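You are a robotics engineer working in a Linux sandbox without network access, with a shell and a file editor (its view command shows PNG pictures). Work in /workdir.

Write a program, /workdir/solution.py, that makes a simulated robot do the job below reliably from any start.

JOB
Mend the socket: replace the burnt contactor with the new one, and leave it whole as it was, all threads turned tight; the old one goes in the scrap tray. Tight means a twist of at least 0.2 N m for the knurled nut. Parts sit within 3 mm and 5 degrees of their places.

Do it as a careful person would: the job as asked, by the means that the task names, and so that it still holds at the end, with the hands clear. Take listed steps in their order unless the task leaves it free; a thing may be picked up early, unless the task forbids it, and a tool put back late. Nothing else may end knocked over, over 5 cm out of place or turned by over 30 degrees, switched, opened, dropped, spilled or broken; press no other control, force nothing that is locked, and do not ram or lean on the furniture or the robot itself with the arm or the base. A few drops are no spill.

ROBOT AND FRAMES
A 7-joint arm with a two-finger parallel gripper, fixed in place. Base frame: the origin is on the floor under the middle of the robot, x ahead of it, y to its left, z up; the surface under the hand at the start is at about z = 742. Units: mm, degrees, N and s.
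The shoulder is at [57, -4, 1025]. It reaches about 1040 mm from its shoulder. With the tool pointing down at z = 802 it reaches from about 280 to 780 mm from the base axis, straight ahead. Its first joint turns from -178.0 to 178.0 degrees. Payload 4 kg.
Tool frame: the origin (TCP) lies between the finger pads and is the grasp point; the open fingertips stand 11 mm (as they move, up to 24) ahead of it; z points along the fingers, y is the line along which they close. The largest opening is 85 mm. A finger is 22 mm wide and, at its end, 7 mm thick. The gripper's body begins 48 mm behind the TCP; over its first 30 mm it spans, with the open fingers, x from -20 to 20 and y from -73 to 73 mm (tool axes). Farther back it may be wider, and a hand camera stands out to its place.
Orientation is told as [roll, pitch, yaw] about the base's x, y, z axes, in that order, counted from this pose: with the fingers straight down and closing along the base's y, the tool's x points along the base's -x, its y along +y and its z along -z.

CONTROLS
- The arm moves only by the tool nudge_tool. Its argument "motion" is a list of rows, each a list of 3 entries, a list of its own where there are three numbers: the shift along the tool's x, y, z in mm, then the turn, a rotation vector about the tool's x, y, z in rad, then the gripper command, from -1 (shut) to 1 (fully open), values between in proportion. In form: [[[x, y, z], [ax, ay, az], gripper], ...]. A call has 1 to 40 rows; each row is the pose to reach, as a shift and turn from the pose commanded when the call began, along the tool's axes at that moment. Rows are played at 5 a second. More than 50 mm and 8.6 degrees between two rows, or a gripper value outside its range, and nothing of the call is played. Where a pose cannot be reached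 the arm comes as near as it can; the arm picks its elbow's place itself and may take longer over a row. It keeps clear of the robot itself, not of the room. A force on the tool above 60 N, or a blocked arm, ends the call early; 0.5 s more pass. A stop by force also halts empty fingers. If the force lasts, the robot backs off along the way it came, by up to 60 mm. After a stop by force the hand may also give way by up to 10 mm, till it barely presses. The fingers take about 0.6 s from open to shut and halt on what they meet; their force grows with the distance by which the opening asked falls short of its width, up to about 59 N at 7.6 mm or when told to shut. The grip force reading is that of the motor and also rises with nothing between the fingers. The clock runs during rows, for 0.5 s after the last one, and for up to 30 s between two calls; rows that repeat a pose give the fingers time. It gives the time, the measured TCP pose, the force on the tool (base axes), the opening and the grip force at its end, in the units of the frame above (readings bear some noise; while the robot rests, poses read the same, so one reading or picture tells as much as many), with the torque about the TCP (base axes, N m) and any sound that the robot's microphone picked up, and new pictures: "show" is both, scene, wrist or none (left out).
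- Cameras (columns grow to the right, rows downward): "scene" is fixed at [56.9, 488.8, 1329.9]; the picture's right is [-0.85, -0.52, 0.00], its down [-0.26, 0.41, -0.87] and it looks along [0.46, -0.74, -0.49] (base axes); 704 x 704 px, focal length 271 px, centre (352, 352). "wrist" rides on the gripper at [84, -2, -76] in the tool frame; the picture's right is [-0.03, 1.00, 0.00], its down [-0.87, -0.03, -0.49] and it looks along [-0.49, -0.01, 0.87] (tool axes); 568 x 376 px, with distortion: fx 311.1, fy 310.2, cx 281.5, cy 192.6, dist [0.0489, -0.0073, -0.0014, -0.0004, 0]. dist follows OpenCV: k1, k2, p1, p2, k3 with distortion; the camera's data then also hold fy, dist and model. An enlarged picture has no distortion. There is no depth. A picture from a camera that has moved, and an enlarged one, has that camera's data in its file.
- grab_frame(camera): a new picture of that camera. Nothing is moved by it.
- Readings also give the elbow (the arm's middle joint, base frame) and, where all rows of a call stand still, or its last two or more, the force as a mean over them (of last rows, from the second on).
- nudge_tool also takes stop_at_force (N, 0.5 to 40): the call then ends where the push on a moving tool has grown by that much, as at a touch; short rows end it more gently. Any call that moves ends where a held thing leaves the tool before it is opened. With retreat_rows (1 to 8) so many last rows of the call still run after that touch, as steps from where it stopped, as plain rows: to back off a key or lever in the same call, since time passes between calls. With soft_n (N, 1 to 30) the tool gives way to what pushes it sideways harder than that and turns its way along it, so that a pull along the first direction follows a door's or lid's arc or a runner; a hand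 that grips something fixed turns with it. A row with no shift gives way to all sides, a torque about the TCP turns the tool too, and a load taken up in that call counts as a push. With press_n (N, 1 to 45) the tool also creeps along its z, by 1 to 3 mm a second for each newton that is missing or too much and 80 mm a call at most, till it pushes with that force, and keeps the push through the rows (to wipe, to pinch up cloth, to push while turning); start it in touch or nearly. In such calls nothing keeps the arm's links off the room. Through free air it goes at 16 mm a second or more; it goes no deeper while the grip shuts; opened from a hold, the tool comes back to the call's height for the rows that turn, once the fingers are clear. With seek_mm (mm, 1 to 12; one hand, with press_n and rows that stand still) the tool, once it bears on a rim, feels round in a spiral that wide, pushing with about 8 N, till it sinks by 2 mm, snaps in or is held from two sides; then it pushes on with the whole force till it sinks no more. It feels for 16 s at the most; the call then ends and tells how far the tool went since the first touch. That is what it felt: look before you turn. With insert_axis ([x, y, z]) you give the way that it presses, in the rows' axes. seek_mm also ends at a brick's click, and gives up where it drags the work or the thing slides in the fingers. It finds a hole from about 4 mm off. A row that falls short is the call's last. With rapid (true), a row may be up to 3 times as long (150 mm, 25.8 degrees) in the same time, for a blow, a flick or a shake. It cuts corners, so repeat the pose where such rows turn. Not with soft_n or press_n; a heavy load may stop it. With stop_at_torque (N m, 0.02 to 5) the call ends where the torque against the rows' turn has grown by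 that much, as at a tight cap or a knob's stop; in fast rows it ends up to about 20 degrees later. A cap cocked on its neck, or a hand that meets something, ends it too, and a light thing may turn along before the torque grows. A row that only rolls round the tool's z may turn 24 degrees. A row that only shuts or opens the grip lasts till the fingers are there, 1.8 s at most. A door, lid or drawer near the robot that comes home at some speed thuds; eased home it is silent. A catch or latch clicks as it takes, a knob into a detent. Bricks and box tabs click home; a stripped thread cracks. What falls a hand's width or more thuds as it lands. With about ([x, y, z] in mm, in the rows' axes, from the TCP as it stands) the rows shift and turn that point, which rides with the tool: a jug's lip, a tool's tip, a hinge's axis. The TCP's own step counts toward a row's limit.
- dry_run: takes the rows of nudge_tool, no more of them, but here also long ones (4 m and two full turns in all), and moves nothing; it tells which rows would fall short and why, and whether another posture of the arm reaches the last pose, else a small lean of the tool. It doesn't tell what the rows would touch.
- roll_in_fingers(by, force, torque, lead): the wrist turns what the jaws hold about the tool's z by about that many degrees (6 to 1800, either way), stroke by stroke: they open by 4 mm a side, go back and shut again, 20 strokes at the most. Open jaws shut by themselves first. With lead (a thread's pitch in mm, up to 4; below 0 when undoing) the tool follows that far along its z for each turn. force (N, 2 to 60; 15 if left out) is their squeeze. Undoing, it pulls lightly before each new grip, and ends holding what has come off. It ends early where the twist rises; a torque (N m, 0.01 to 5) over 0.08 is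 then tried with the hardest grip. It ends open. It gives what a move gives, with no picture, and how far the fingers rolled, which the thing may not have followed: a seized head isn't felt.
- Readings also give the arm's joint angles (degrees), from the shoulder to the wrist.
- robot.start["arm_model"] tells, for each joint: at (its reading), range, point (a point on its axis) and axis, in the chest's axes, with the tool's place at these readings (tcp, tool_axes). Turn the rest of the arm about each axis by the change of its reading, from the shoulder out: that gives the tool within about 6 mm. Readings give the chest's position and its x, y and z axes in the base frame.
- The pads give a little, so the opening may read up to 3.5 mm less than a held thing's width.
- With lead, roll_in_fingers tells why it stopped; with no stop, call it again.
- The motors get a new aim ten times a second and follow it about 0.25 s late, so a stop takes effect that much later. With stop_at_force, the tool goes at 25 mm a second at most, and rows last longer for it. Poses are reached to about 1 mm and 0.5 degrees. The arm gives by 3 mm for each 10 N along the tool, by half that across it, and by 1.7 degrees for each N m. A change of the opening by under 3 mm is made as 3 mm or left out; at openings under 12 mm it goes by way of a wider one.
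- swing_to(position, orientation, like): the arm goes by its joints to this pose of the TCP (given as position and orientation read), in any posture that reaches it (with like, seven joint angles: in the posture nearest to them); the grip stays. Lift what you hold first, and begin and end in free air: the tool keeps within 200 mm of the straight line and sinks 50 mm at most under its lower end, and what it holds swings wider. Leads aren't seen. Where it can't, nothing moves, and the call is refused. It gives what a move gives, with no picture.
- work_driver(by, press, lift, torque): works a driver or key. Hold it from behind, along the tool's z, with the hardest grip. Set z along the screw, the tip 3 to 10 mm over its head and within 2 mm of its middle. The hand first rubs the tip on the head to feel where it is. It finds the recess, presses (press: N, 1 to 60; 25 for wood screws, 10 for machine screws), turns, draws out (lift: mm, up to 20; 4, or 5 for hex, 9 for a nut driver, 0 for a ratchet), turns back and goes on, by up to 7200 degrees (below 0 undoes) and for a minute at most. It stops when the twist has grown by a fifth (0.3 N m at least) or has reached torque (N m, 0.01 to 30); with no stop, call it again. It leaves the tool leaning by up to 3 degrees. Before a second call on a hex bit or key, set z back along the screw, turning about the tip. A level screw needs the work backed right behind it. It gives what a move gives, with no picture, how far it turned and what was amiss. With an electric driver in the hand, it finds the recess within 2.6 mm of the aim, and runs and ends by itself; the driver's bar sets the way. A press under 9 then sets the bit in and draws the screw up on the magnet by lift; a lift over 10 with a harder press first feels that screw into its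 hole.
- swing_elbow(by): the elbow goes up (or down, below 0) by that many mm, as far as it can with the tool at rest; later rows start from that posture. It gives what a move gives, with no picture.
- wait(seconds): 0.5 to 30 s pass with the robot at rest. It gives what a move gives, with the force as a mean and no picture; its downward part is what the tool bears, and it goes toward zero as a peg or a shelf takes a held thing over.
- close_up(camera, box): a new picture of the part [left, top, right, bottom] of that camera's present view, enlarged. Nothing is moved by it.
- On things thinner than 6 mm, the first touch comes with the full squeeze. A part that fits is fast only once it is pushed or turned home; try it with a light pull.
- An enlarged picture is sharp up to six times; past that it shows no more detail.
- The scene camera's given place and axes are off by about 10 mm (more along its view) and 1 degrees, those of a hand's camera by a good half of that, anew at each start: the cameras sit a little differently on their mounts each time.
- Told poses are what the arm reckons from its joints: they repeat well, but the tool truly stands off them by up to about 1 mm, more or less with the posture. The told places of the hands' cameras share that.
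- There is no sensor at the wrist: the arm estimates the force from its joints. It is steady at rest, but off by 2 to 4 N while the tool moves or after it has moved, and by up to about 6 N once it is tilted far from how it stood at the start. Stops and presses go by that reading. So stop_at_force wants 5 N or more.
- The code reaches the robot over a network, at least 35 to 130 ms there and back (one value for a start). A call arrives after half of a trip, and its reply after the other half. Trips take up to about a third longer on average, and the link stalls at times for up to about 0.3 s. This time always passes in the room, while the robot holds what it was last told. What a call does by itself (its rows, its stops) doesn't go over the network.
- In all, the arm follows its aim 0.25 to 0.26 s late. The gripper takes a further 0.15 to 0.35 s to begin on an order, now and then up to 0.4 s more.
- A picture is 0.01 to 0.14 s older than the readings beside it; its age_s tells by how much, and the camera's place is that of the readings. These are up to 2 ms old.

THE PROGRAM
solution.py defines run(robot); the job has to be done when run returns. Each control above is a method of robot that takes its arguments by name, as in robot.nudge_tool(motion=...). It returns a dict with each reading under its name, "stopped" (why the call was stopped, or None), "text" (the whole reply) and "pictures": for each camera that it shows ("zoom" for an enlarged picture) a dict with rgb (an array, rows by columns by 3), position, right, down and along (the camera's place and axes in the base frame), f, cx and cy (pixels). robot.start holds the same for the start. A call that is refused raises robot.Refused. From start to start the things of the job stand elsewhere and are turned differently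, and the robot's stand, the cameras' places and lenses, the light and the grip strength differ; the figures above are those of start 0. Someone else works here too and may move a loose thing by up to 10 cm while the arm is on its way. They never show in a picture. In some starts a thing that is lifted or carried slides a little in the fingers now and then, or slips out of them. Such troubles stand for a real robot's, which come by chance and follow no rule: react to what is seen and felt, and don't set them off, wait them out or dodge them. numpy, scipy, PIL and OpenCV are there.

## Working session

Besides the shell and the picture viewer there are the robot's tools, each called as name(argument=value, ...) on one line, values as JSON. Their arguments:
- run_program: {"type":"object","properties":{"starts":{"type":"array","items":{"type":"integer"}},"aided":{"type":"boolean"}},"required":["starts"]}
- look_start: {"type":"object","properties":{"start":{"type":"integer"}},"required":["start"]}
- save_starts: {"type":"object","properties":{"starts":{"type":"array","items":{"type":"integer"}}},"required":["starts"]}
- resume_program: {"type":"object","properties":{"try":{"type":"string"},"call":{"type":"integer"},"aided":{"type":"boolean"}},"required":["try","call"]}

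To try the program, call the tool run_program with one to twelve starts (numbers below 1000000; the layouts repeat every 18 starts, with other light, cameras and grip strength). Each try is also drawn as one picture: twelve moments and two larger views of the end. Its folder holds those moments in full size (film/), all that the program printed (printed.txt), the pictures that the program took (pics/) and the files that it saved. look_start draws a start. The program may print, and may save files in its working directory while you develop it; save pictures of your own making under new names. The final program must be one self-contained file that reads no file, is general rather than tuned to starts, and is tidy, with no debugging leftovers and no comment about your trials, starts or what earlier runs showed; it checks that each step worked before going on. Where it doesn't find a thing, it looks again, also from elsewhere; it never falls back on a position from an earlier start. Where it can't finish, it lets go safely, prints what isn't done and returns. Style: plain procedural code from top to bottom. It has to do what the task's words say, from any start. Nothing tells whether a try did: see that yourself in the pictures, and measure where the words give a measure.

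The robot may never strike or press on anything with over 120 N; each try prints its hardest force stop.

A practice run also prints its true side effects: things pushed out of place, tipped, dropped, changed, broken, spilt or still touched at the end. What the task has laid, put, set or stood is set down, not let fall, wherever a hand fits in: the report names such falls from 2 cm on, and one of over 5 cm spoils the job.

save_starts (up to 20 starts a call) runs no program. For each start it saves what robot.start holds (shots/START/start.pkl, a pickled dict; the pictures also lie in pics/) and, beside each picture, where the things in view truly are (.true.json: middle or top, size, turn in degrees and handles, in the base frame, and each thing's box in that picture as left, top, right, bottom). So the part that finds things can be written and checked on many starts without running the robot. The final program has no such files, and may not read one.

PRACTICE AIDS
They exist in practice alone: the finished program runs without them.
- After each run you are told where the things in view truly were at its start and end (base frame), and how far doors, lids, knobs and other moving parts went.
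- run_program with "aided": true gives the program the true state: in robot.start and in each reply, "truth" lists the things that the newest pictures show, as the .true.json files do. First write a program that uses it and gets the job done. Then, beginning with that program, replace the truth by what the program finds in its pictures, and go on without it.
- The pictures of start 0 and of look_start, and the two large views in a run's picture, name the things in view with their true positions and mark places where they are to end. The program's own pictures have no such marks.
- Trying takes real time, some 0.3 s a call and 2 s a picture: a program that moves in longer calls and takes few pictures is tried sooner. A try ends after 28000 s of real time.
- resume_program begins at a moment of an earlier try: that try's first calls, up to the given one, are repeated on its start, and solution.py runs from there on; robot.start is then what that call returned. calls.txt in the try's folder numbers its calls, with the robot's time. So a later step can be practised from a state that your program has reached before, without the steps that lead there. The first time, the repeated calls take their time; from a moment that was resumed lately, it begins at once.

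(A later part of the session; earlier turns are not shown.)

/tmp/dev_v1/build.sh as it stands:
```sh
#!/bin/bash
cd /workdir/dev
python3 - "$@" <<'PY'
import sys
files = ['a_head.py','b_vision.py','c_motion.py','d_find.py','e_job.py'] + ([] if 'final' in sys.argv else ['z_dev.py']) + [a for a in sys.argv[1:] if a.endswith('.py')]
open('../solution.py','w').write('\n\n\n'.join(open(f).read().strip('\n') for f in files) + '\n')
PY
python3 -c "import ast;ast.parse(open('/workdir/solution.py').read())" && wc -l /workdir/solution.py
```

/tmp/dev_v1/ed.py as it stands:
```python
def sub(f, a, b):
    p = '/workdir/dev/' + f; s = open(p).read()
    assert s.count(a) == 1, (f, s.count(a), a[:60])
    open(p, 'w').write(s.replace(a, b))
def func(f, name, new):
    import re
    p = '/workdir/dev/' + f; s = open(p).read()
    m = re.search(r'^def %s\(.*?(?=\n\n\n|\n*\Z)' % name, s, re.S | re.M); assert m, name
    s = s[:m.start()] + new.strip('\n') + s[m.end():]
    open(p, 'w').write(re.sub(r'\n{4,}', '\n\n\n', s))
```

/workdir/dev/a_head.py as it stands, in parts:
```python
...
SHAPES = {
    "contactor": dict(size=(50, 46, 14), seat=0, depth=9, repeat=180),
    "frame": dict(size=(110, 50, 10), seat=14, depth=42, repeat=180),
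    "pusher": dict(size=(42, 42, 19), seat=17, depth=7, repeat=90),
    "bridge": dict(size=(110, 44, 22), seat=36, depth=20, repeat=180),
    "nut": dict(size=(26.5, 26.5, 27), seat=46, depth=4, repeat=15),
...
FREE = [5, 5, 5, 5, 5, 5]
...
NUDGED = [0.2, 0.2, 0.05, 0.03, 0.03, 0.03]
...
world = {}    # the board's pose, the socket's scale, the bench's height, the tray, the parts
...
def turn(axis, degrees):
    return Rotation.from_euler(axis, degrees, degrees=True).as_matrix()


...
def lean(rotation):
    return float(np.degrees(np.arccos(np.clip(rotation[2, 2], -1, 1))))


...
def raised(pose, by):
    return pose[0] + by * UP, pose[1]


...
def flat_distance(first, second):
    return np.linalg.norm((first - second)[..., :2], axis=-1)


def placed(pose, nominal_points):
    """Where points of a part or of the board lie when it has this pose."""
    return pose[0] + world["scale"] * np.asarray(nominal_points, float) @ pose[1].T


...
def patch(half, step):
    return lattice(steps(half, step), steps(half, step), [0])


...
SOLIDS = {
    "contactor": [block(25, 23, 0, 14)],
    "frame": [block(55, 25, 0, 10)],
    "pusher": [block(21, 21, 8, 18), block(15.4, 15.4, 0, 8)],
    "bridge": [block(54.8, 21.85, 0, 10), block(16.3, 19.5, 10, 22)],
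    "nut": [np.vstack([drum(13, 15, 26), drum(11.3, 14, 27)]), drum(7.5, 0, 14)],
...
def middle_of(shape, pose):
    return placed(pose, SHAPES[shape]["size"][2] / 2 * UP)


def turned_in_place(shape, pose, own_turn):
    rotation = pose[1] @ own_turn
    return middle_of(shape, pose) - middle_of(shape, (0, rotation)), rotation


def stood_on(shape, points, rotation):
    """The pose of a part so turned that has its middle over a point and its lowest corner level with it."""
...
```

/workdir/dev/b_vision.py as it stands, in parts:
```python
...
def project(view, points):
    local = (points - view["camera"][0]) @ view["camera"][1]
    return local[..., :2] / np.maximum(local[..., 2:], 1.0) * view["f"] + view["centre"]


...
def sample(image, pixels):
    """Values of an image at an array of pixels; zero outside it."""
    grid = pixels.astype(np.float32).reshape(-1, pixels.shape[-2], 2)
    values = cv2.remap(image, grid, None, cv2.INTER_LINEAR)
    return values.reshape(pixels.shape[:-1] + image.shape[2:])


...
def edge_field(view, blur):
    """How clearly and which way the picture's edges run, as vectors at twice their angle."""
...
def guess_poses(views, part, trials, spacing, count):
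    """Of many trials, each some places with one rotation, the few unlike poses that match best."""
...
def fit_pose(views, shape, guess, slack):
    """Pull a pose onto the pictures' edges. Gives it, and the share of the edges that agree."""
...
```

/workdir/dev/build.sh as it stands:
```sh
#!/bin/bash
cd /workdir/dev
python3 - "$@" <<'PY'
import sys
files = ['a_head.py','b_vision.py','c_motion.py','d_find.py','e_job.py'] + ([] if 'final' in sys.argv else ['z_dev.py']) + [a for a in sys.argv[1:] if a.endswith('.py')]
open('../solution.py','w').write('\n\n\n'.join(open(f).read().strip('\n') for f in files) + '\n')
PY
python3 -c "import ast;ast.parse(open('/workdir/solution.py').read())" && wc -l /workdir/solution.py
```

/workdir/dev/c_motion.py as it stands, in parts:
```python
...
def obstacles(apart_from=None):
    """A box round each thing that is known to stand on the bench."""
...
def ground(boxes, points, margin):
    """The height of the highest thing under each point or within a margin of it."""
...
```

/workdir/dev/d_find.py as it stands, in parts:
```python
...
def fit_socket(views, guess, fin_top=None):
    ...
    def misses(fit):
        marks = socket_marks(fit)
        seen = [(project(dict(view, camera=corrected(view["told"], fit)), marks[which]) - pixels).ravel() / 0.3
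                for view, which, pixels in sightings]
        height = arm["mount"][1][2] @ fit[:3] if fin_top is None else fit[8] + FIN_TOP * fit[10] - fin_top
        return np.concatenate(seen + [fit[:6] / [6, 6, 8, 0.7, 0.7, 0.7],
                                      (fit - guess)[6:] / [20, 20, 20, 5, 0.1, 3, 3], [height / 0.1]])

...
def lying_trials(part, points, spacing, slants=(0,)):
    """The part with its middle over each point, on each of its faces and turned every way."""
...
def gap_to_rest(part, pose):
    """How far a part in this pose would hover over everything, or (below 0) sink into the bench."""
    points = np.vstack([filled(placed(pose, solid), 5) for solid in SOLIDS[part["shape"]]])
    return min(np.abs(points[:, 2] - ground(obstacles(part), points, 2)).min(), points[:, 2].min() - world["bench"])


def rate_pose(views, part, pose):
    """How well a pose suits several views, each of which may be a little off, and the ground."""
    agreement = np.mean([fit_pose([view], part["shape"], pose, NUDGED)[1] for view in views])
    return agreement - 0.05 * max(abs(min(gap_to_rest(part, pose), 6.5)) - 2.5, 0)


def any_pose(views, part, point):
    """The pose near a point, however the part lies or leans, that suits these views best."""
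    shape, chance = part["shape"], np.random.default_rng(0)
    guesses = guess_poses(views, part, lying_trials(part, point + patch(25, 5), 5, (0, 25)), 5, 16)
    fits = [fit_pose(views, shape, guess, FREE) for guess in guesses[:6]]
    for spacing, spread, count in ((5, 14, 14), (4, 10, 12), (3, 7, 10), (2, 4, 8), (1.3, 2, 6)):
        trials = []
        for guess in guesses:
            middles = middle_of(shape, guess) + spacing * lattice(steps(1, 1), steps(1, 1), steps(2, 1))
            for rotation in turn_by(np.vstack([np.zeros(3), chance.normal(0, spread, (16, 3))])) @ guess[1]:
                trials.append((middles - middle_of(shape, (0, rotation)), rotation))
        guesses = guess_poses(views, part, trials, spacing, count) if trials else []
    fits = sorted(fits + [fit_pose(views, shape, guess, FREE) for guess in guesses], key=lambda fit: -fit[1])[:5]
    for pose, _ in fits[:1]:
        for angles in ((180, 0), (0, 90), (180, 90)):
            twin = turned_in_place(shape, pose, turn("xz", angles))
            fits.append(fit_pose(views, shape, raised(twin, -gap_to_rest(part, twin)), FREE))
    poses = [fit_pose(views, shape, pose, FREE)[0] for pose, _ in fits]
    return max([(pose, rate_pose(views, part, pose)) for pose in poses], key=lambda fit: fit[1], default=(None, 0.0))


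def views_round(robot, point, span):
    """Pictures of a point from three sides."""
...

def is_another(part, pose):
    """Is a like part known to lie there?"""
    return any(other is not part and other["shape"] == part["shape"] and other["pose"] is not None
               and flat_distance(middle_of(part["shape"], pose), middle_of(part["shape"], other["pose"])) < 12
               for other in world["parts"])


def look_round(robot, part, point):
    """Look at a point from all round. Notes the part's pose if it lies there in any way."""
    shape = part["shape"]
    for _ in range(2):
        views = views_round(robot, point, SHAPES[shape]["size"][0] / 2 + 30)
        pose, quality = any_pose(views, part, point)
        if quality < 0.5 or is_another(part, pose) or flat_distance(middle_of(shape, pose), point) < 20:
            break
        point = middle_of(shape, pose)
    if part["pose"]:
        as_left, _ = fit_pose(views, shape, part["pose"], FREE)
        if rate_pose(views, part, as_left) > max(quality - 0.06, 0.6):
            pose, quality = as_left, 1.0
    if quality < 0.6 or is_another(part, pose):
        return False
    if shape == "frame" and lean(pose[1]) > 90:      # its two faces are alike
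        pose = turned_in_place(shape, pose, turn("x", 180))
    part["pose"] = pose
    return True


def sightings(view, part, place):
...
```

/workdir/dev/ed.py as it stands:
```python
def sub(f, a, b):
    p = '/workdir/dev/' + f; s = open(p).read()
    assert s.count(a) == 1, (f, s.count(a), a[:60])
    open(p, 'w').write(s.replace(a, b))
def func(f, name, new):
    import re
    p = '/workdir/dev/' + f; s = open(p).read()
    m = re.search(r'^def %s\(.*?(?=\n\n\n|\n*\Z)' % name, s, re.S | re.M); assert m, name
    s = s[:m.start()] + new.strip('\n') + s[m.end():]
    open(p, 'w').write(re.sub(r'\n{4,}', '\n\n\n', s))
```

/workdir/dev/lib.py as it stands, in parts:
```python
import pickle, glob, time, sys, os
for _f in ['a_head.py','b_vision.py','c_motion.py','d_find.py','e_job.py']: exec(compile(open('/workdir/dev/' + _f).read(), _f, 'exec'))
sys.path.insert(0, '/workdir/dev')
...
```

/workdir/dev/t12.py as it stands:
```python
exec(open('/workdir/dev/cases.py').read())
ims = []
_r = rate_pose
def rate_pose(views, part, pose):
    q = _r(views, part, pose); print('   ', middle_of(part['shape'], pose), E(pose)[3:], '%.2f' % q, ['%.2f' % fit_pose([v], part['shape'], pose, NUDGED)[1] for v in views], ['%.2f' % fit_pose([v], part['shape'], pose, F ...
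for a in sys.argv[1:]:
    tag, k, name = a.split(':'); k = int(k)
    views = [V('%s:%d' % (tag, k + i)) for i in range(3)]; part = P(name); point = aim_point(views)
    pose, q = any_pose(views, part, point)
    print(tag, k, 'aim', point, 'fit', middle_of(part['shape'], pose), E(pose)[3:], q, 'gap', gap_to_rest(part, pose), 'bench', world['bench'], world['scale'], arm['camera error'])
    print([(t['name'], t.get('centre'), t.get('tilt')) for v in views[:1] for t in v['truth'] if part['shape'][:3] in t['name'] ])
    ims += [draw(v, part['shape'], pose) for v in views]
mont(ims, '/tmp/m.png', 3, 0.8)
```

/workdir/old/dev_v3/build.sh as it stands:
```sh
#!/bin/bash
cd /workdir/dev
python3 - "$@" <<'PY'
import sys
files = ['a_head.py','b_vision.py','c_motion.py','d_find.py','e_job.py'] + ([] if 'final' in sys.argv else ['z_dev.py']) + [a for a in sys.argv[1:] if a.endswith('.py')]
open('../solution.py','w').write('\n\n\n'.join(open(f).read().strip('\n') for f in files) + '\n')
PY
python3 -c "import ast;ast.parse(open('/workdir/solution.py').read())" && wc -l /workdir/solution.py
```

```bash
cd /workdir/dev && python3 - <<'E'
from ed import *
func('d_find.py', 'sightings', '''
def knots(view, part, place):
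    """Points near a place where edges of all directions lie in a small knot, as on a far-off nut."""
    points = place + patch(150, 1).reshape(301, 301, 3)
    points[..., 2] = ground(obstacles(part), points, -4.5) + 13
    field = sample(edge_field(view, 1.2), project(view, points))
    near, wide = (cv2.GaussianBlur(np.linalg.norm(field, axis=2), (0, 0), sigma) for sigma in (9, 25))
    merit = near - wide - np.linalg.norm(cv2.GaussianBlur(field, (0, 0), 9), axis=2)
    peaks = (merit == cv2.dilate(merit, np.ones((41, 41), np.uint8))) & (merit > 0.24)
    return list(points[peaks][np.argsort(-merit[peaks])])


def sightings(view, part, place):
    """The few points near a place where a picture from above may show the part; the likeliest first."""
    shape, points = part["shape"], []
    guesses = guess_poses([view], part, lying_trials(part, place + patch(150, 3), 3), 3, 24)
    fits = sorted((fit_pose([view], shape, guess, [5, 5, 3, 3, 3, 5]) for guess in guesses), key=lambda fit: -fit[1])
    likely = knots(view, part, place) if shape == "nut" else []
    for point in likely + [middle_of(shape, pose) for pose, quality in fits if quality > 0.4]:
        if not is_another(part, point) and all(flat_distance(point, other) > 25 for other in points):
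            points.append(point)
    return points[:3]
''')
func('d_find.py', 'is_another', '''
def is_another(part, point):
    """Is a like part known to lie at this point?"""
    return any(other is not part and other["shape"] == part["shape"] and other["pose"]
               and flat_distance(point, middle_of(other["shape"], other["pose"])) < 12 for other in world["parts"])
''')
func('d_find.py', 'look_round', '''
def look_round(robot, part, point):
    """Look at a point from all round. Notes the part's pose if it lies there in any way."""
    shape = part["shape"]
    for _ in range(2):
        views = views_round(robot, point, SHAPES[shape]["size"][0] / 2 + 30)
        pose, quality = any_pose(views, part, point)
        aimed_at, point = point, middle_of(shape, pose) if quality > 0.5 else point
        if flat_distance(point, aimed_at) < 20 or is_another(part, point):
            break
    if part["pose"]:
        as_left, _ = fit_pose(views, shape, part["pose"], FREE)
        if rate_pose(views, part, as_left) > max(quality - 0.06, 0.6):
            pose, quality = as_left, 1.0
    if quality < 0.6 or is_another(part, middle_of(shape, pose)):
        return False
    if shape == "frame" and lean(pose[1]) > 90:      # its two faces are alike
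        pose = turned_in_place(shape, pose, turn("x", 180))
    part["pose"] = pose
    return True
''')
E
grep -n is_another [a-e]_*.py; cd ..; python3 dev/t12.py 23_40:85:left 23_40:123:left 23_42:66:left 23_44:65:pusher 23_38:100:bridge | cut -c1-170
```

```text
d_find.py:279:def is_another(part, point):
d_find.py:292:        if flat_distance(point, aimed_at) < 20 or is_another(part, point):
d_find.py:298:    if quality < 0.6 or is_another(part, middle_of(shape, pose)):
d_find.py:324:        if not is_another(part, point) and all(flat_distance(point, other) > 25 for other in points):
    [ 359.43 -344.41  755.27] [ 106.54  -15.64 -151.68] 0.31 ['0.33', '0.32', '0.58'] ['0.30', '0.50', '0.57']
    [ 356.81 -345.11  757.67] [ 107.04  -15.56 -155.25] 0.32 ['0.24', '0.28', '0.44'] ['0.22', '0.49', '0.40']
    [ 359.54 -344.55  754.29] [ 105.03  -16.14 -152.22] 0.20 ['0.26', '0.25', '0.52'] ['0.26', '0.53', '0.41']
    [ 359.77 -344.91  753.27] [ 105.01  -15.82 -151.66] 0.14 ['0.19', '0.24', '0.56'] ['0.30', '0.36', '0.44']
    [ 359.44 -344.47  754.88] [ 105.98   -6.54 -149.21] 0.27 ['0.28', '0.31', '0.58'] ['0.29', '0.50', '0.57']
    [ 357.84 -343.23  756.62] [ -83.15  -18.45 -146.05] 0.33 ['0.26', '0.49', '0.24'] ['0.25', '0.59', '0.36']
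    [ 359.08 -343.78  758.17] [-128.5   -67.44   70.72] 0.36 ['0.27', '0.31', '0.49'] ['0.29', '0.57', '0.41']
    [ 357.84 -343.23  756.62] [ 70.32 -70.36  54.75] 0.33 ['0.26', '0.49', '0.24'] ['0.25', '0.59', '0.36']
23_40 85 aim [ 355.03 -384.32  757.36] fit [ 359.08 -343.78  758.17] [-128.5   -67.44   70.72] 0.35744857207890296 gap -1.372949463936152 bench 744.4066926891189 0.969830
[('knurled nut', [362.0, -340.0, 757.0], 90), ('knurled nut', [227.0, -376.0, 758.0], 0)]
    [ 499.93 -558.13  761.32] [66.66  4.45  4.55] 0.64 ['0.72', '0.82', '0.76'] ['0.77', '0.84', '0.77']
    [ 499.94 -558.13  761.3 ] [66.67 -4.47  8.4 ] 0.65 ['0.73', '0.83', '0.76'] ['0.77', '0.84', '0.75']
    [ 499.94 -558.14  761.3 ] [66.66  4.79  4.42] 0.65 ['0.74', '0.84', '0.75'] ['0.78', '0.84', '0.76']
    [ 499.94 -558.14  761.3 ] [66.66  4.8   4.41] 0.65 ['0.73', '0.84', '0.75'] ['0.77', '0.84', '0.76']
    [ 499.95 -558.12  761.32] [66.44  9.26  2.37] 0.63 ['0.75', '0.81', '0.72'] ['0.79', '0.80', '0.74']
    [ 500.47 -558.32  760.87] [-114.48   -1.24    4.84] 0.44 ['0.37', '0.43', '0.52'] ['0.41', '0.54', '0.62']
    [ 499.68 -557.88  759.34] [  7.49 -67.93  88.  ] 0.67 ['0.70', '0.70', '0.75'] ['0.78', '0.85', '0.78']
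    [ 500.47 -558.32  760.87] [177.   -65.49  97.57] 0.44 ['0.37', '0.43', '0.52'] ['0.41', '0.54', '0.62']
23_40 123 aim [ 493.91 -558.28  756.57] fit [ 499.68 -557.88  759.34] [  7.49 -67.93  88.  ] 0.6728982463046492 gap 3.318836703649822 bench 744.4066926891189 0.9698308588
[('knurled nut', [499.0, -559.0, 762.0], 67), ('knurled nut', [227.0, -376.0, 758.0], 0)]
    [345.21 183.12 760.97] [  80.02  -19.18 -110.32] 0.62 ['0.71', '0.56', '0.59'] ['0.78', '0.75', '0.84']
    [344.47 183.16 759.19] [  75.45   -0.41 -112.1 ] 0.57 ['0.54', '0.59', '0.57'] ['0.65', '0.65', '0.61']
    [344.79 183.01 759.21] [  76.84   -9.72 -110.32] 0.56 ['0.55', '0.57', '0.55'] ['0.79', '0.63', '0.62']
    [345.71 182.73 762.34] [  77.1   -12.2  -110.07] 0.57 ['0.56', '0.68', '0.51'] ['0.76', '0.73', '0.50']
    [345.04 184.2  759.38] [  76.67   -3.09 -109.03] 0.57 ['0.54', '0.69', '0.49'] ['0.62', '0.67', '0.61']
    [345.06 183.38 759.71] [-100.71  -15.76 -110.38] 0.50 ['0.58', '0.60', '0.32'] ['0.59', '0.62', '0.42']
    [345.17 183.06 760.84] [-62.13 -69.07  40.19] 0.62 ['0.67', '0.58', '0.61'] ['0.78', '0.77', '0.85']
    [345.06 183.38 759.71] [123.37 -71.02  34.77] 0.50 ['0.58', '0.60', '0.32'] ['0.59', '0.62', '0.42']
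23_42 66 aim [345.82 183.87 760.81] fit [345.21 183.12 760.97] [  80.02  -19.18 -110.32] 0.6214484826812736 gap 1.225596068543723 bench 747.7059143807603 0.95742768537539
[('knurled nut', [347.0, 183.0, 761.0], 90), ('knurled nut', [386.0, 274.0, 761.0], 0)]
    [344.18 329.88 755.19] [179.43   0.71  77.42] 0.78 ['0.95', '0.95', '0.95'] ['0.95', '0.91', '0.95']
    [344.23 329.8  748.73] [-0.22  1.08 77.31] 0.91 ['0.94', '0.95', '0.86'] ['0.95', '0.91', '0.95']
    [344.23 329.8  748.73] [-0.22  1.07 77.31] 0.91 ['0.94', '0.95', '0.86'] ['0.95', '0.91', '0.95']
    [344.17 329.88 755.19] [179.38   0.65  77.44] 0.78 ['0.95', '0.95', '0.95'] ['0.95', '0.91', '0.95']
    [344.23 329.8  748.73] [-0.24  1.04 77.32] 0.92 ['0.94', '0.95', '0.87'] ['0.95', '0.91', '0.95']
    [344.23 329.8  748.73] [-0.22  1.08 77.31] 0.91 ['0.94', '0.95', '0.86'] ['0.95', '0.91', '0.95']
    [344.18 329.88 755.19] [179.3   -0.58 -12.57] 0.78 ['0.95', '0.95', '0.95'] ['0.95', '0.91', '0.95']
    [344.23 329.8  748.73] [ -1.08  -0.22 -12.68] 0.91 ['0.94', '0.95', '0.86'] ['0.95', '0.91', '0.95']
23_44 65 aim [346.46 328.91 751.55] fit [344.23 329.8  748.73] [-0.24  1.04 77.32] 0.9168510324483776 gap -1.5049512380387569 bench 741.046426472649 0.9332820398183947 [-
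[]
    [499.94 415.35 761.25] [173.07  20.45  96.76] 0.92 ['0.95', '0.92', '0.88'] ['0.95', '0.91', '0.88']
    [499.94 415.34 761.25] [173.07  20.44  96.76] 0.92 ['0.95', '0.91', '0.88'] ['0.95', '0.91', '0.88']
    [499.94 415.34 761.25] [173.07  20.45  96.76] 0.92 ['0.95', '0.92', '0.88'] ['0.95', '0.91', '0.88']
    [499.94 415.34 761.25] [173.07  20.45  96.76] 0.92 ['0.95', '0.92', '0.88'] ['0.95', '0.91', '0.88']
    [499.94 415.34 761.25] [173.07  20.44  96.76] 0.91 ['0.95', '0.91', '0.88'] ['0.95', '0.91', '0.88']
    [498.55 414.57 774.6 ] [-6.93 20.5  96.77] 0.60 ['0.64', '0.57', '0.59'] ['0.63', '0.60', '0.60']
    [498.51 414.91 762.33] [157.93  -8.32   8.65] 0.13 ['0.14', '0.16', '0.11'] ['0.15', '0.15', '0.17']
    [500.16 416.25 764.05] [-21.91  -6.81   9.15] 0.12 ['0.15', '0.11', '0.11'] ['0.17', '0.14', '0.14']
23_38 100 aim [499.94 415.38 761.02] fit [499.94 415.35 761.25] [173.07  20.45  96.76] 0.9160406539991163 gap -0.23157458731907354 bench 739.9952327968923 1.0388293144801
[('finned bridge', [498.0, 420.0, 774.0], 22)]
```

View /tmp/m.png

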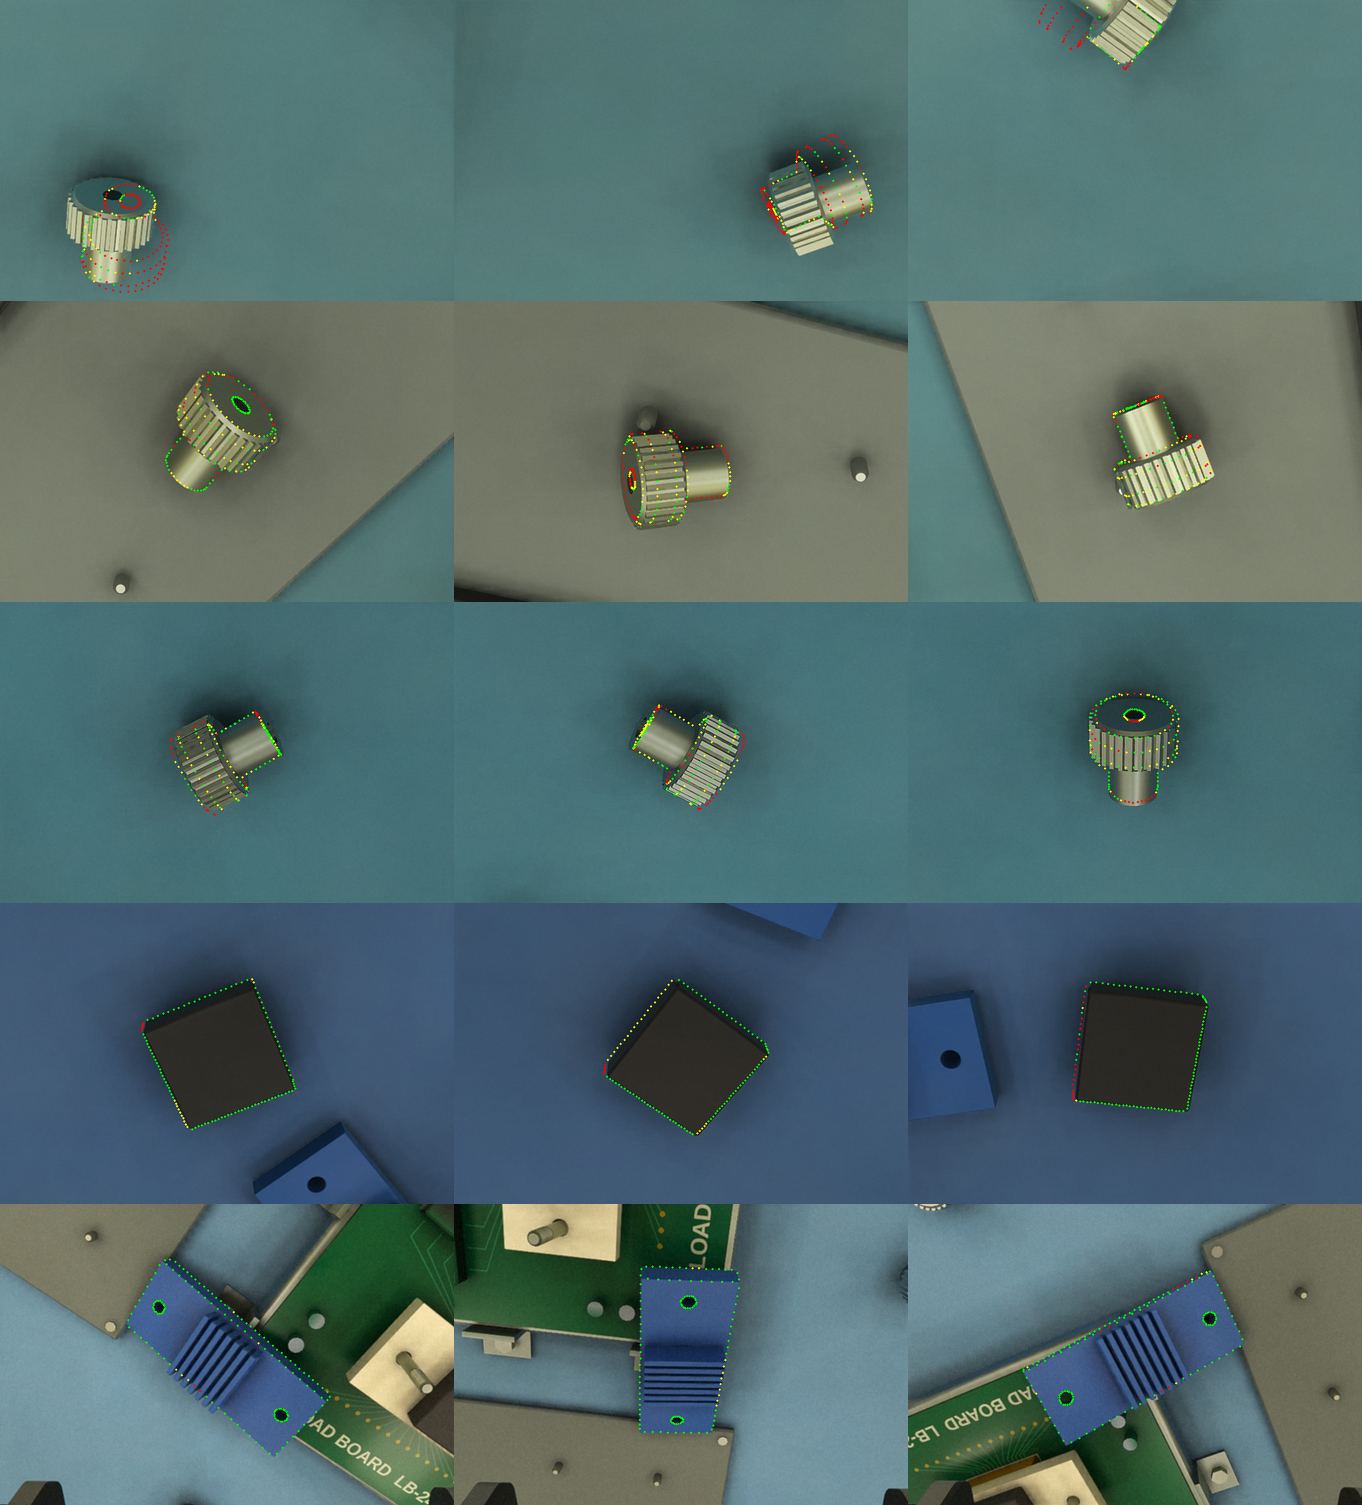

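```bash
cd /workdir/dev && python3 - <<'E'
from ed import *
func('a_head.py', 'turned_in_place', '''
def turned_in_place(shape, pose, own_turn):
    """A part's pose after a turn about the middle of its main body."""
    pivot, rotation = SOLIDS[shape][0].mean(0), pose[1] @ own_turn
    return placed(pose, pivot) - placed((0, rotation), pivot), rotation
''')
func('d_find.py', 'rate_pose', '''
def rate_pose(views, part, pose):
    """How well a pose suits several views, each of which may be a little off, and the ground."""
    agreement = np.mean([fit_pose([view], part["shape"], pose, NUDGED)[1] for view in views])
    fins_hidden = part["shape"] == "bridge" and lean(pose[1]) > 120      # the plate alone fits either way up
    return agreement - 0.1 * fins_hidden - 0.05 * max(abs(min(gap_to_rest(part, pose), 6.5)) - 2.5, 0)
''')
sub('d_find.py', '''    for pose, _ in fits[:1]:
        for angles in ((180, 0), (0, 90), (180, 90)):
            twin = turned_in_place(shape, pose, turn("xz", angles))
            fits.append(fit_pose(views, shape, raised(twin, -gap_to_rest(part, twin)), FREE))
''', '''    fits += [fit_pose(views, shape, turned_in_place(shape, pose, turn("xz", angles)), FREE)
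             for pose, _ in fits[:1] for angles in ((180, 0), (0, 90), (180, 90))]
''')
E
cd ..; python3 dev/t12.py 23_38:100:bridge | cut -c1-170;  (timeout 570 python3 dev/t11.py round 20 21 > /tmp/t11.txt; cat /tmp/t11.txt)
```

```text
    [499.94 415.35 761.25] [173.07  20.45  96.76] 0.82 ['0.95', '0.92', '0.88'] ['0.95', '0.91', '0.88']
    [499.94 415.34 761.25] [173.07  20.44  96.76] 0.82 ['0.95', '0.91', '0.88'] ['0.95', '0.91', '0.88']
    [499.94 415.34 761.25] [173.07  20.45  96.76] 0.82 ['0.95', '0.92', '0.88'] ['0.95', '0.91', '0.88']
    [499.94 415.34 761.25] [173.07  20.45  96.76] 0.82 ['0.95', '0.92', '0.88'] ['0.95', '0.91', '0.88']
    [499.94 415.34 761.25] [173.07  20.44  96.76] 0.81 ['0.95', '0.91', '0.88'] ['0.95', '0.91', '0.88']
    [497.95 419.43 772.88] [-7.11 20.4  96.77] 0.97 ['0.98', '0.99', '0.94'] ['0.98', '1.00', '0.95']
    [498.43 414.92 762.26] [157.94  -8.34   8.62] 0.03 ['0.14', '0.15', '0.11'] ['0.15', '0.16', '0.18']
    [497.69 420.09 772.23] [-20.89  -9.69   7.41] 0.14 ['0.19', '0.17', '0.07'] ['0.17', '0.16', '0.13']
23_38 100 aim [499.94 415.38 761.02] fit [497.95 419.43 772.88] [-7.11 20.4  96.77] 0.97185116316767 gap -0.222024458659007 bench 739.9952327968923 1.0388293144801604 [ 3
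[('finned bridge', [498.0, 420.0, 774.0], 22)]
0 ok of 0
```

```bash
cd /workdir; (timeout 578 python3 dev/t11.py round 16 23 > /tmp/t11.txt; cat /tmp/t11.txt)
```

```text
(no output)
```

```bash
cd /workdir; nohup python3 dev/t11.py round 16 23 > /tmp/t11.txt 2>&1 & cd /workdir; dev/build.sh chaos.py
```

```text
1771 /workdir/solution.py
```

run_program(starts=[40,41,45,47,48,49,50,51,52,53], aided=true)

```text
start 40: the program ran to its end; ended at 1143 s after 654 calls; force stops 0; side effects: none; picture: runs/025_start40/film.png
truly, at the start (base frame, mm): contactor middle [83.0, -429.0, 755.0], turned -90.0 degrees; guide frame middle [275.0, -546.0, 784.0], turned 178.0 degrees; pusher block middle [275.0, -546.0, 791.0], turned 178.0 degrees; finned bridge middle [275.0, -546.0, 811.0], turned 178.0 degrees; knurled nut middle [317.0, -547.0, 824.0], turned -124.0 degrees; knurled nut middle [234.0, -544.0, 825.0], turned 165.0 degrees; burnt contactor middle [275.0, -546.0, 773.0], turned 178.0 degrees; scrap top [7.0, -655.0, 748.0], turned 180.0 degrees
truly, at the end (base frame, mm): contactor middle [276.0, -546.0, 773.0], turned -2.0 degrees; guide frame middle [276.0, -546.0, 784.0], turned 177.0 degrees; pusher block middle [276.0, -546.0, 791.0], turned 177.0 degrees; finned bridge middle [275.0, -546.0, 811.0], turned 178.0 degrees; knurled nut middle [317.0, -547.0, 823.0], turned 126.0 degrees; knurled nut middle [234.0, -544.0, 823.0], turned 127.0 degrees; burnt contactor middle [8.0, -655.0, 755.0], turned -79.0 degrees; scrap top [7.0, -656.0, 748.0], turned 180.0 degrees; scrap tray middle [7.0, -656.0, 759.0], turned 180.0 degrees; leaflet middle [302.0, -827.0, 872.0], turned -178.0 degrees

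start 41: the program ran to its end; ended at 1889 s after 1026 calls; force stops 0; side effects: none; picture: runs/025_start41/film.png
truly, at the start (base frame, mm): contactor middle [584.0, -58.0, 755.0], turned 139.0 degrees; guide frame middle [600.0, 205.0, 781.0], turned -95.0 degrees; pusher block middle [600.0, 205.0, 788.0], turned -95.0 degrees; finned bridge middle [600.0, 205.0, 808.0], turned -95.0 degrees; knurled nut middle [604.0, 245.0, 821.0], turned -35.0 degrees; knurled nut middle [596.0, 164.0, 820.0], turned -95.0 degrees; burnt contactor middle [600.0, 205.0, 770.0], turned -95.0 degrees; scrap top [696.0, -46.0, 747.0], turned -96.0 degrees; scrap tray middle [696.0, -46.0, 757.0], turned -96.0 degrees
truly, at the end (base frame, mm): contactor middle [600.0, 205.0, 770.0], turned 85.0 degrees; guide frame middle [600.0, 205.0, 781.0], turned -95.0 degrees; pusher block middle [601.0, 206.0, 788.0], turned -95.0 degrees; finned bridge middle [600.0, 204.0, 808.0], turned 85.0 degrees; knurled nut middle [604.0, 245.0, 820.0], turned -151.0 degrees; knurled nut middle [596.0, 164.0, 820.0], turned 8.0 degrees; burnt contactor middle [696.0, -47.0, 753.0], turned -19.0 degrees; scrap top [696.0, -46.0, 747.0], turned -96.0 degrees; scrap tray middle [696.0, -46.0, 757.0], turned -96.0 degrees; leaflet middle [894.0, 90.0, 866.0], turned -90.0 degrees

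start 45: the program ran to its end; ended at 1258 s after 692 calls; force stops 0; side effects: none; picture: runs/025_start45/film.png
truly, at the start (base frame, mm): contactor middle [672.0, -65.0, 756.0], turned -146.0 degrees; guide frame middle [670.0, 176.0, 784.0], turned -88.0 degrees; pusher block middle [670.0, 176.0, 792.0], turned -88.0 degrees; finned bridge middle [670.0, 176.0, 812.0], turned -88.0 degrees; knurled nut middle [668.0, 219.0, 826.0], turned 41.0 degrees; knurled nut middle [671.0, 133.0, 826.0], turned -124.0 degrees; burnt contactor middle [670.0, 176.0, 772.0], turned -88.0 degrees; scrap top [768.0, -65.0, 747.0], turned -95.0 degrees
truly, at the end (base frame, mm): contactor middle [670.0, 176.0, 772.0], turned -88.0 degrees; guide frame middle [670.0, 175.0, 784.0], turned -88.0 degrees; finned bridge middle [669.0, 175.0, 812.0], turned -88.0 degrees; knurled nut middle [668.0, 219.0, 824.0], turned -141.0 degrees; knurled nut middle [671.0, 133.0, 824.0], turned -46.0 degrees; burnt contactor middle [769.0, -65.0, 754.0], turned 10.0 degrees; scrap top [768.0, -65.0, 747.0], turned -95.0 degrees; scrap tray middle [768.0, -65.0, 757.0], turned -95.0 degrees; leaflet middle [978.0, 253.0, 875.0], turned -86.0 degrees

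start 47: the program ran to its end; ended at 1472 s after 833 calls; force stops 0; side effects: none; picture: runs/025_start47/film.png
truly, at the start (base frame, mm): contactor middle [308.0, -361.0, 746.0], turned 167.0 degrees; guide frame middle [393.0, -527.0, 781.0], turned -180.0 degrees; pusher block middle [393.0, -527.0, 789.0], turned -180.0 degrees; finned bridge middle [393.0, -527.0, 810.0], turned -180.0 degrees; knurled nut middle [438.0, -527.0, 824.0], turned 46.0 degrees; knurled nut middle [349.0, -527.0, 823.0], turned -180.0 degrees; burnt contactor middle [393.0, -527.0, 769.0], turned -180.0 degrees; scrap top [152.0, -642.0, 742.0], turned 174.0 degrees
truly, at the end (base frame, mm): contactor middle [393.0, -527.0, 769.0], turned 0.0 degrees; guide frame middle [393.0, -527.0, 781.0], turned -180.0 degrees; pusher block middle [392.0, -527.0, 789.0], turned 180.0 degrees; finned bridge middle [393.0, -526.0, 810.0], turned -180.0 degrees; knurled nut middle [438.0, -527.0, 823.0], turned -16.0 degrees; knurled nut middle [349.0, -527.0, 823.0], turned 18.0 degrees; burnt contactor middle [134.0, -643.0, 750.0], turned -99.0 degrees; scrap top [134.0, -643.0, 742.0], turned 178.0 degrees; scrap tray middle [134.0, -643.0, 753.0], turned 178.0 degrees; leaflet middle [409.0, -815.0, 881.0], turned -176.0 degrees

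start 48: the program ran to its end; ended at 1581 s after 819 calls; force stops 0; side effects: none; picture: runs/025_start48/film.png
truly, at the start (base frame, mm): contactor middle [586.0, 155.0, 751.0], turned 4.0 degrees; guide frame middle [619.0, 342.0, 779.0], turned -94.0 degrees; pusher block middle [619.0, 342.0, 786.0], turned -94.0 degrees; finned bridge middle [619.0, 342.0, 806.0], turned -94.0 degrees; knurled nut middle [623.0, 384.0, 819.0], turned -94.0 degrees; knurled nut middle [616.0, 299.0, 819.0], turned -94.0 degrees; burnt contactor middle [619.0, 342.0, 767.0], turned -94.0 degrees; scrap top [703.0, 107.0, 742.0], turned -81.0 degrees
truly, at the end (base frame, mm): contactor middle [620.0, 342.0, 767.0], turned 86.0 degrees; guide frame middle [619.0, 342.0, 779.0], turned -94.0 degrees; pusher block middle [620.0, 342.0, 786.0], turned -94.0 degrees; finned bridge middle [620.0, 341.0, 806.0], turned -94.0 degrees; knurled nut middle [623.0, 384.0, 819.0], turned 48.0 degrees; knurled nut middle [616.0, 299.0, 819.0], turned 96.0 degrees; burnt contactor middle [704.0, 107.0, 749.0], turned -5.0 degrees; scrap top [703.0, 107.0, 742.0], turned -81.0 degrees; scrap tray middle [703.0, 107.0, 753.0], turned -81.0 degrees; leaflet middle [916.0, 421.0, 881.0], turned -96.0 degrees

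start 49: the program ran to its end; ended at 1074 s after 588 calls; force stops 0; side effects: none; picture: runs/025_start49/film.png
truly, at the start (base frame, mm): contactor middle [95.0, -425.0, 749.0], turned 132.0 degrees; guide frame middle [348.0, -537.0, 783.0], turned -179.0 degrees; pusher block middle [348.0, -537.0, 791.0], turned -179.0 degrees; finned bridge middle [348.0, -537.0, 813.0], turned -179.0 degrees; knurled nut middle [394.0, -536.0, 826.0], turned -97.0 degrees; knurled nut middle [302.0, -538.0, 828.0], turned 3.0 degrees; burnt contactor middle [348.0, -537.0, 770.0], turned -179.0 degrees; scrap top [124.0, -648.0, 742.0], turned -160.0 degrees; scrap tray middle [124.0, -648.0, 753.0], turned -160.0 degrees
truly, at the end (base frame, mm): contactor middle [348.0, -537.0, 770.0], turned -179.0 degrees; guide frame middle [348.0, -537.0, 783.0], turned -179.0 degrees; pusher block middle [348.0, -537.0, 791.0], turned -179.0 degrees; finned bridge middle [348.0, -537.0, 813.0], turned -179.0 degrees; knurled nut middle [394.0, -536.0, 826.0], turned -56.0 degrees; knurled nut middle [302.0, -538.0, 826.0], turned 130.0 degrees; burnt contactor middle [125.0, -649.0, 750.0], turned -69.0 degrees; scrap top [124.0, -648.0, 742.0], turned -160.0 degrees; scrap tray middle [124.0, -648.0, 753.0], turned -160.0 degrees; leaflet middle [428.0, -829.0, 877.0], turned 174.0 degrees

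start 50: the program ran to its end; ended at 1426 s after 772 calls; force stops 0; side effects: none; picture: runs/025_start50/film.png
truly, at the start (base frame, mm): contactor middle [575.0, 176.0, 742.0], turned 104.0 degrees; guide frame middle [636.0, 329.0, 775.0], turned -90.0 degrees; pusher block middle [636.0, 329.0, 782.0], turned -90.0 degrees; finned bridge middle [636.0, 329.0, 804.0], turned -90.0 degrees; knurled nut middle [636.0, 374.0, 818.0], turned 28.0 degrees; knurled nut middle [636.0, 283.0, 818.0], turned 18.0 degrees; burnt contactor middle [636.0, 329.0, 762.0], turned -90.0 degrees; scrap top [740.0, 62.0, 735.0], turned -97.0 degrees
truly, at the end (base frame, mm): contactor middle [636.0, 329.0, 762.0], turned -90.0 degrees; guide frame middle [636.0, 329.0, 775.0], turned -90.0 degrees; pusher block middle [636.0, 329.0, 782.0], turned -89.0 degrees; finned bridge middle [635.0, 329.0, 804.0], turned 90.0 degrees; knurled nut middle [636.0, 375.0, 817.0], turned -107.0 degrees; knurled nut middle [636.0, 283.0, 817.0], turned -106.0 degrees; burnt contactor middle [740.0, 62.0, 742.0], turned -10.0 degrees; scrap top [740.0, 62.0, 735.0], turned -97.0 degrees; scrap tray middle [740.0, 62.0, 746.0], turned -97.0 degrees; leaflet middle [931.0, 245.0, 865.0], turned -96.0 degrees

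start 51: the program ran to its end; ended at 1236 s after 688 calls; force stops 0; side effects: none; picture: runs/025_start51/film.png
truly, at the start (base frame, mm): contactor middle [426.0, -119.0, 743.0], turned 64.0 degrees; guide frame middle [633.0, 138.0, 777.0], turned -96.0 degrees; pusher block middle [633.0, 138.0, 784.0], turned -96.0 degrees; finned bridge middle [633.0, 138.0, 804.0], turned -96.0 degrees; knurled nut middle [638.0, 180.0, 817.0], turned -92.0 degrees; knurled nut middle [629.0, 96.0, 818.0], turned -116.0 degrees; burnt contactor middle [633.0, 138.0, 765.0], turned -96.0 degrees; scrap top [714.0, -114.0, 740.0], turned -94.0 degrees
truly, at the end (base frame, mm): contactor middle [634.0, 138.0, 765.0], turned 84.0 degrees; guide frame middle [634.0, 138.0, 777.0], turned -97.0 degrees; pusher block middle [634.0, 138.0, 784.0], turned -97.0 degrees; finned bridge middle [633.0, 138.0, 804.0], turned -97.0 degrees; knurled nut middle [638.0, 180.0, 816.0], turned -158.0 degrees; knurled nut middle [629.0, 96.0, 816.0], turned -120.0 degrees; burnt contactor middle [715.0, -115.0, 747.0], turned 5.0 degrees; scrap top [714.0, -114.0, 740.0], turned -94.0 degrees; scrap tray middle [714.0, -114.0, 750.0], turned -94.0 degrees; leaflet middle [927.0, 87.0, 862.0], turned -86.0 degrees

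start 52: the program ran to its end; ended at 1101 s after 614 calls; force stops 0; side effects: none; picture: runs/025_start52/film.png
truly, at the start (base frame, mm): contactor middle [493.0, 220.0, 745.0], turned -37.0 degrees; guide frame middle [617.0, 271.0, 778.0], turned -94.0 degrees; pusher block middle [617.0, 271.0, 786.0], turned -94.0 degrees; finned bridge middle [617.0, 271.0, 806.0], turned -94.0 degrees; knurled nut middle [620.0, 312.0, 819.0], turned -176.0 degrees; knurled nut middle [614.0, 229.0, 819.0], turned -138.0 degrees; burnt contactor middle [617.0, 271.0, 767.0], turned -94.0 degrees; scrap top [702.0, 39.0, 742.0], turned -107.0 degrees; scrap tray middle [702.0, 39.0, 753.0], turned -107.0 degrees
truly, at the end (base frame, mm): contactor middle [484.0, 230.0, 745.0], turned -59.0 degrees; guide frame middle [617.0, 271.0, 778.0], turned -94.0 degrees; pusher block middle [369.0, 265.0, 759.0], turned -3.0 degrees; finned bridge middle [450.0, 444.0, 749.0], turned -94.0 degrees; knurled nut middle [448.0, 336.0, 752.0], turned -28.0 degrees; knurled nut middle [405.0, 139.0, 752.0], turned 174.0 degrees; burnt contactor middle [617.0, 271.0, 767.0], turned -94.0 degrees; scrap top [702.0, 39.0, 742.0], turned -107.0 degrees
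Stopped: the pusher block could not be taken. Not done: take off the pusher block; take off the guide frame; put the burnt contactor in the scrap tray; fit the new contactor; refit the guide frame; refit the pusher block; refit the bridge; start the left nut; start the right nut; run the nuts down; tighten the nuts; see that the burnt contactor is still in the tray.

start 53: the program ran to its end; ended at 1460 s after 829 calls; force stops 0; side effects: none; picture: runs/025_start53/film.png
truly, at the start (base frame, mm): contactor middle [637.0, 115.0, 760.0], turned -109.0 degrees; guide frame middle [661.0, 311.0, 786.0], turned -90.0 degrees; pusher block middle [661.0, 311.0, 793.0], turned -90.0 degrees; finned bridge middle [661.0, 311.0, 813.0], turned -90.0 degrees; knurled nut middle [661.0, 351.0, 825.0], turned -90.0 degrees; knurled nut middle [661.0, 270.0, 825.0], turned -128.0 degrees; burnt contactor middle [661.0, 311.0, 775.0], turned -90.0 degrees; scrap top [765.0, 48.0, 752.0], turned -78.0 degrees
truly, at the end (base frame, mm): guide frame middle [661.0, 310.0, 787.0], turned -90.0 degrees; finned bridge middle [661.0, 311.0, 813.0], turned -90.0 degrees; knurled nut middle [661.0, 351.0, 825.0], turned -17.0 degrees; knurled nut middle [661.0, 270.0, 825.0], turned 112.0 degrees; burnt contactor middle [765.0, 49.0, 758.0], turned 19.0 degrees; scrap top [765.0, 48.0, 752.0], turned -78.0 degrees; scrap tray middle [765.0, 48.0, 763.0], turned -78.0 degrees; leaflet middle [911.0, 412.0, 883.0], turned -103.0 degrees
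```

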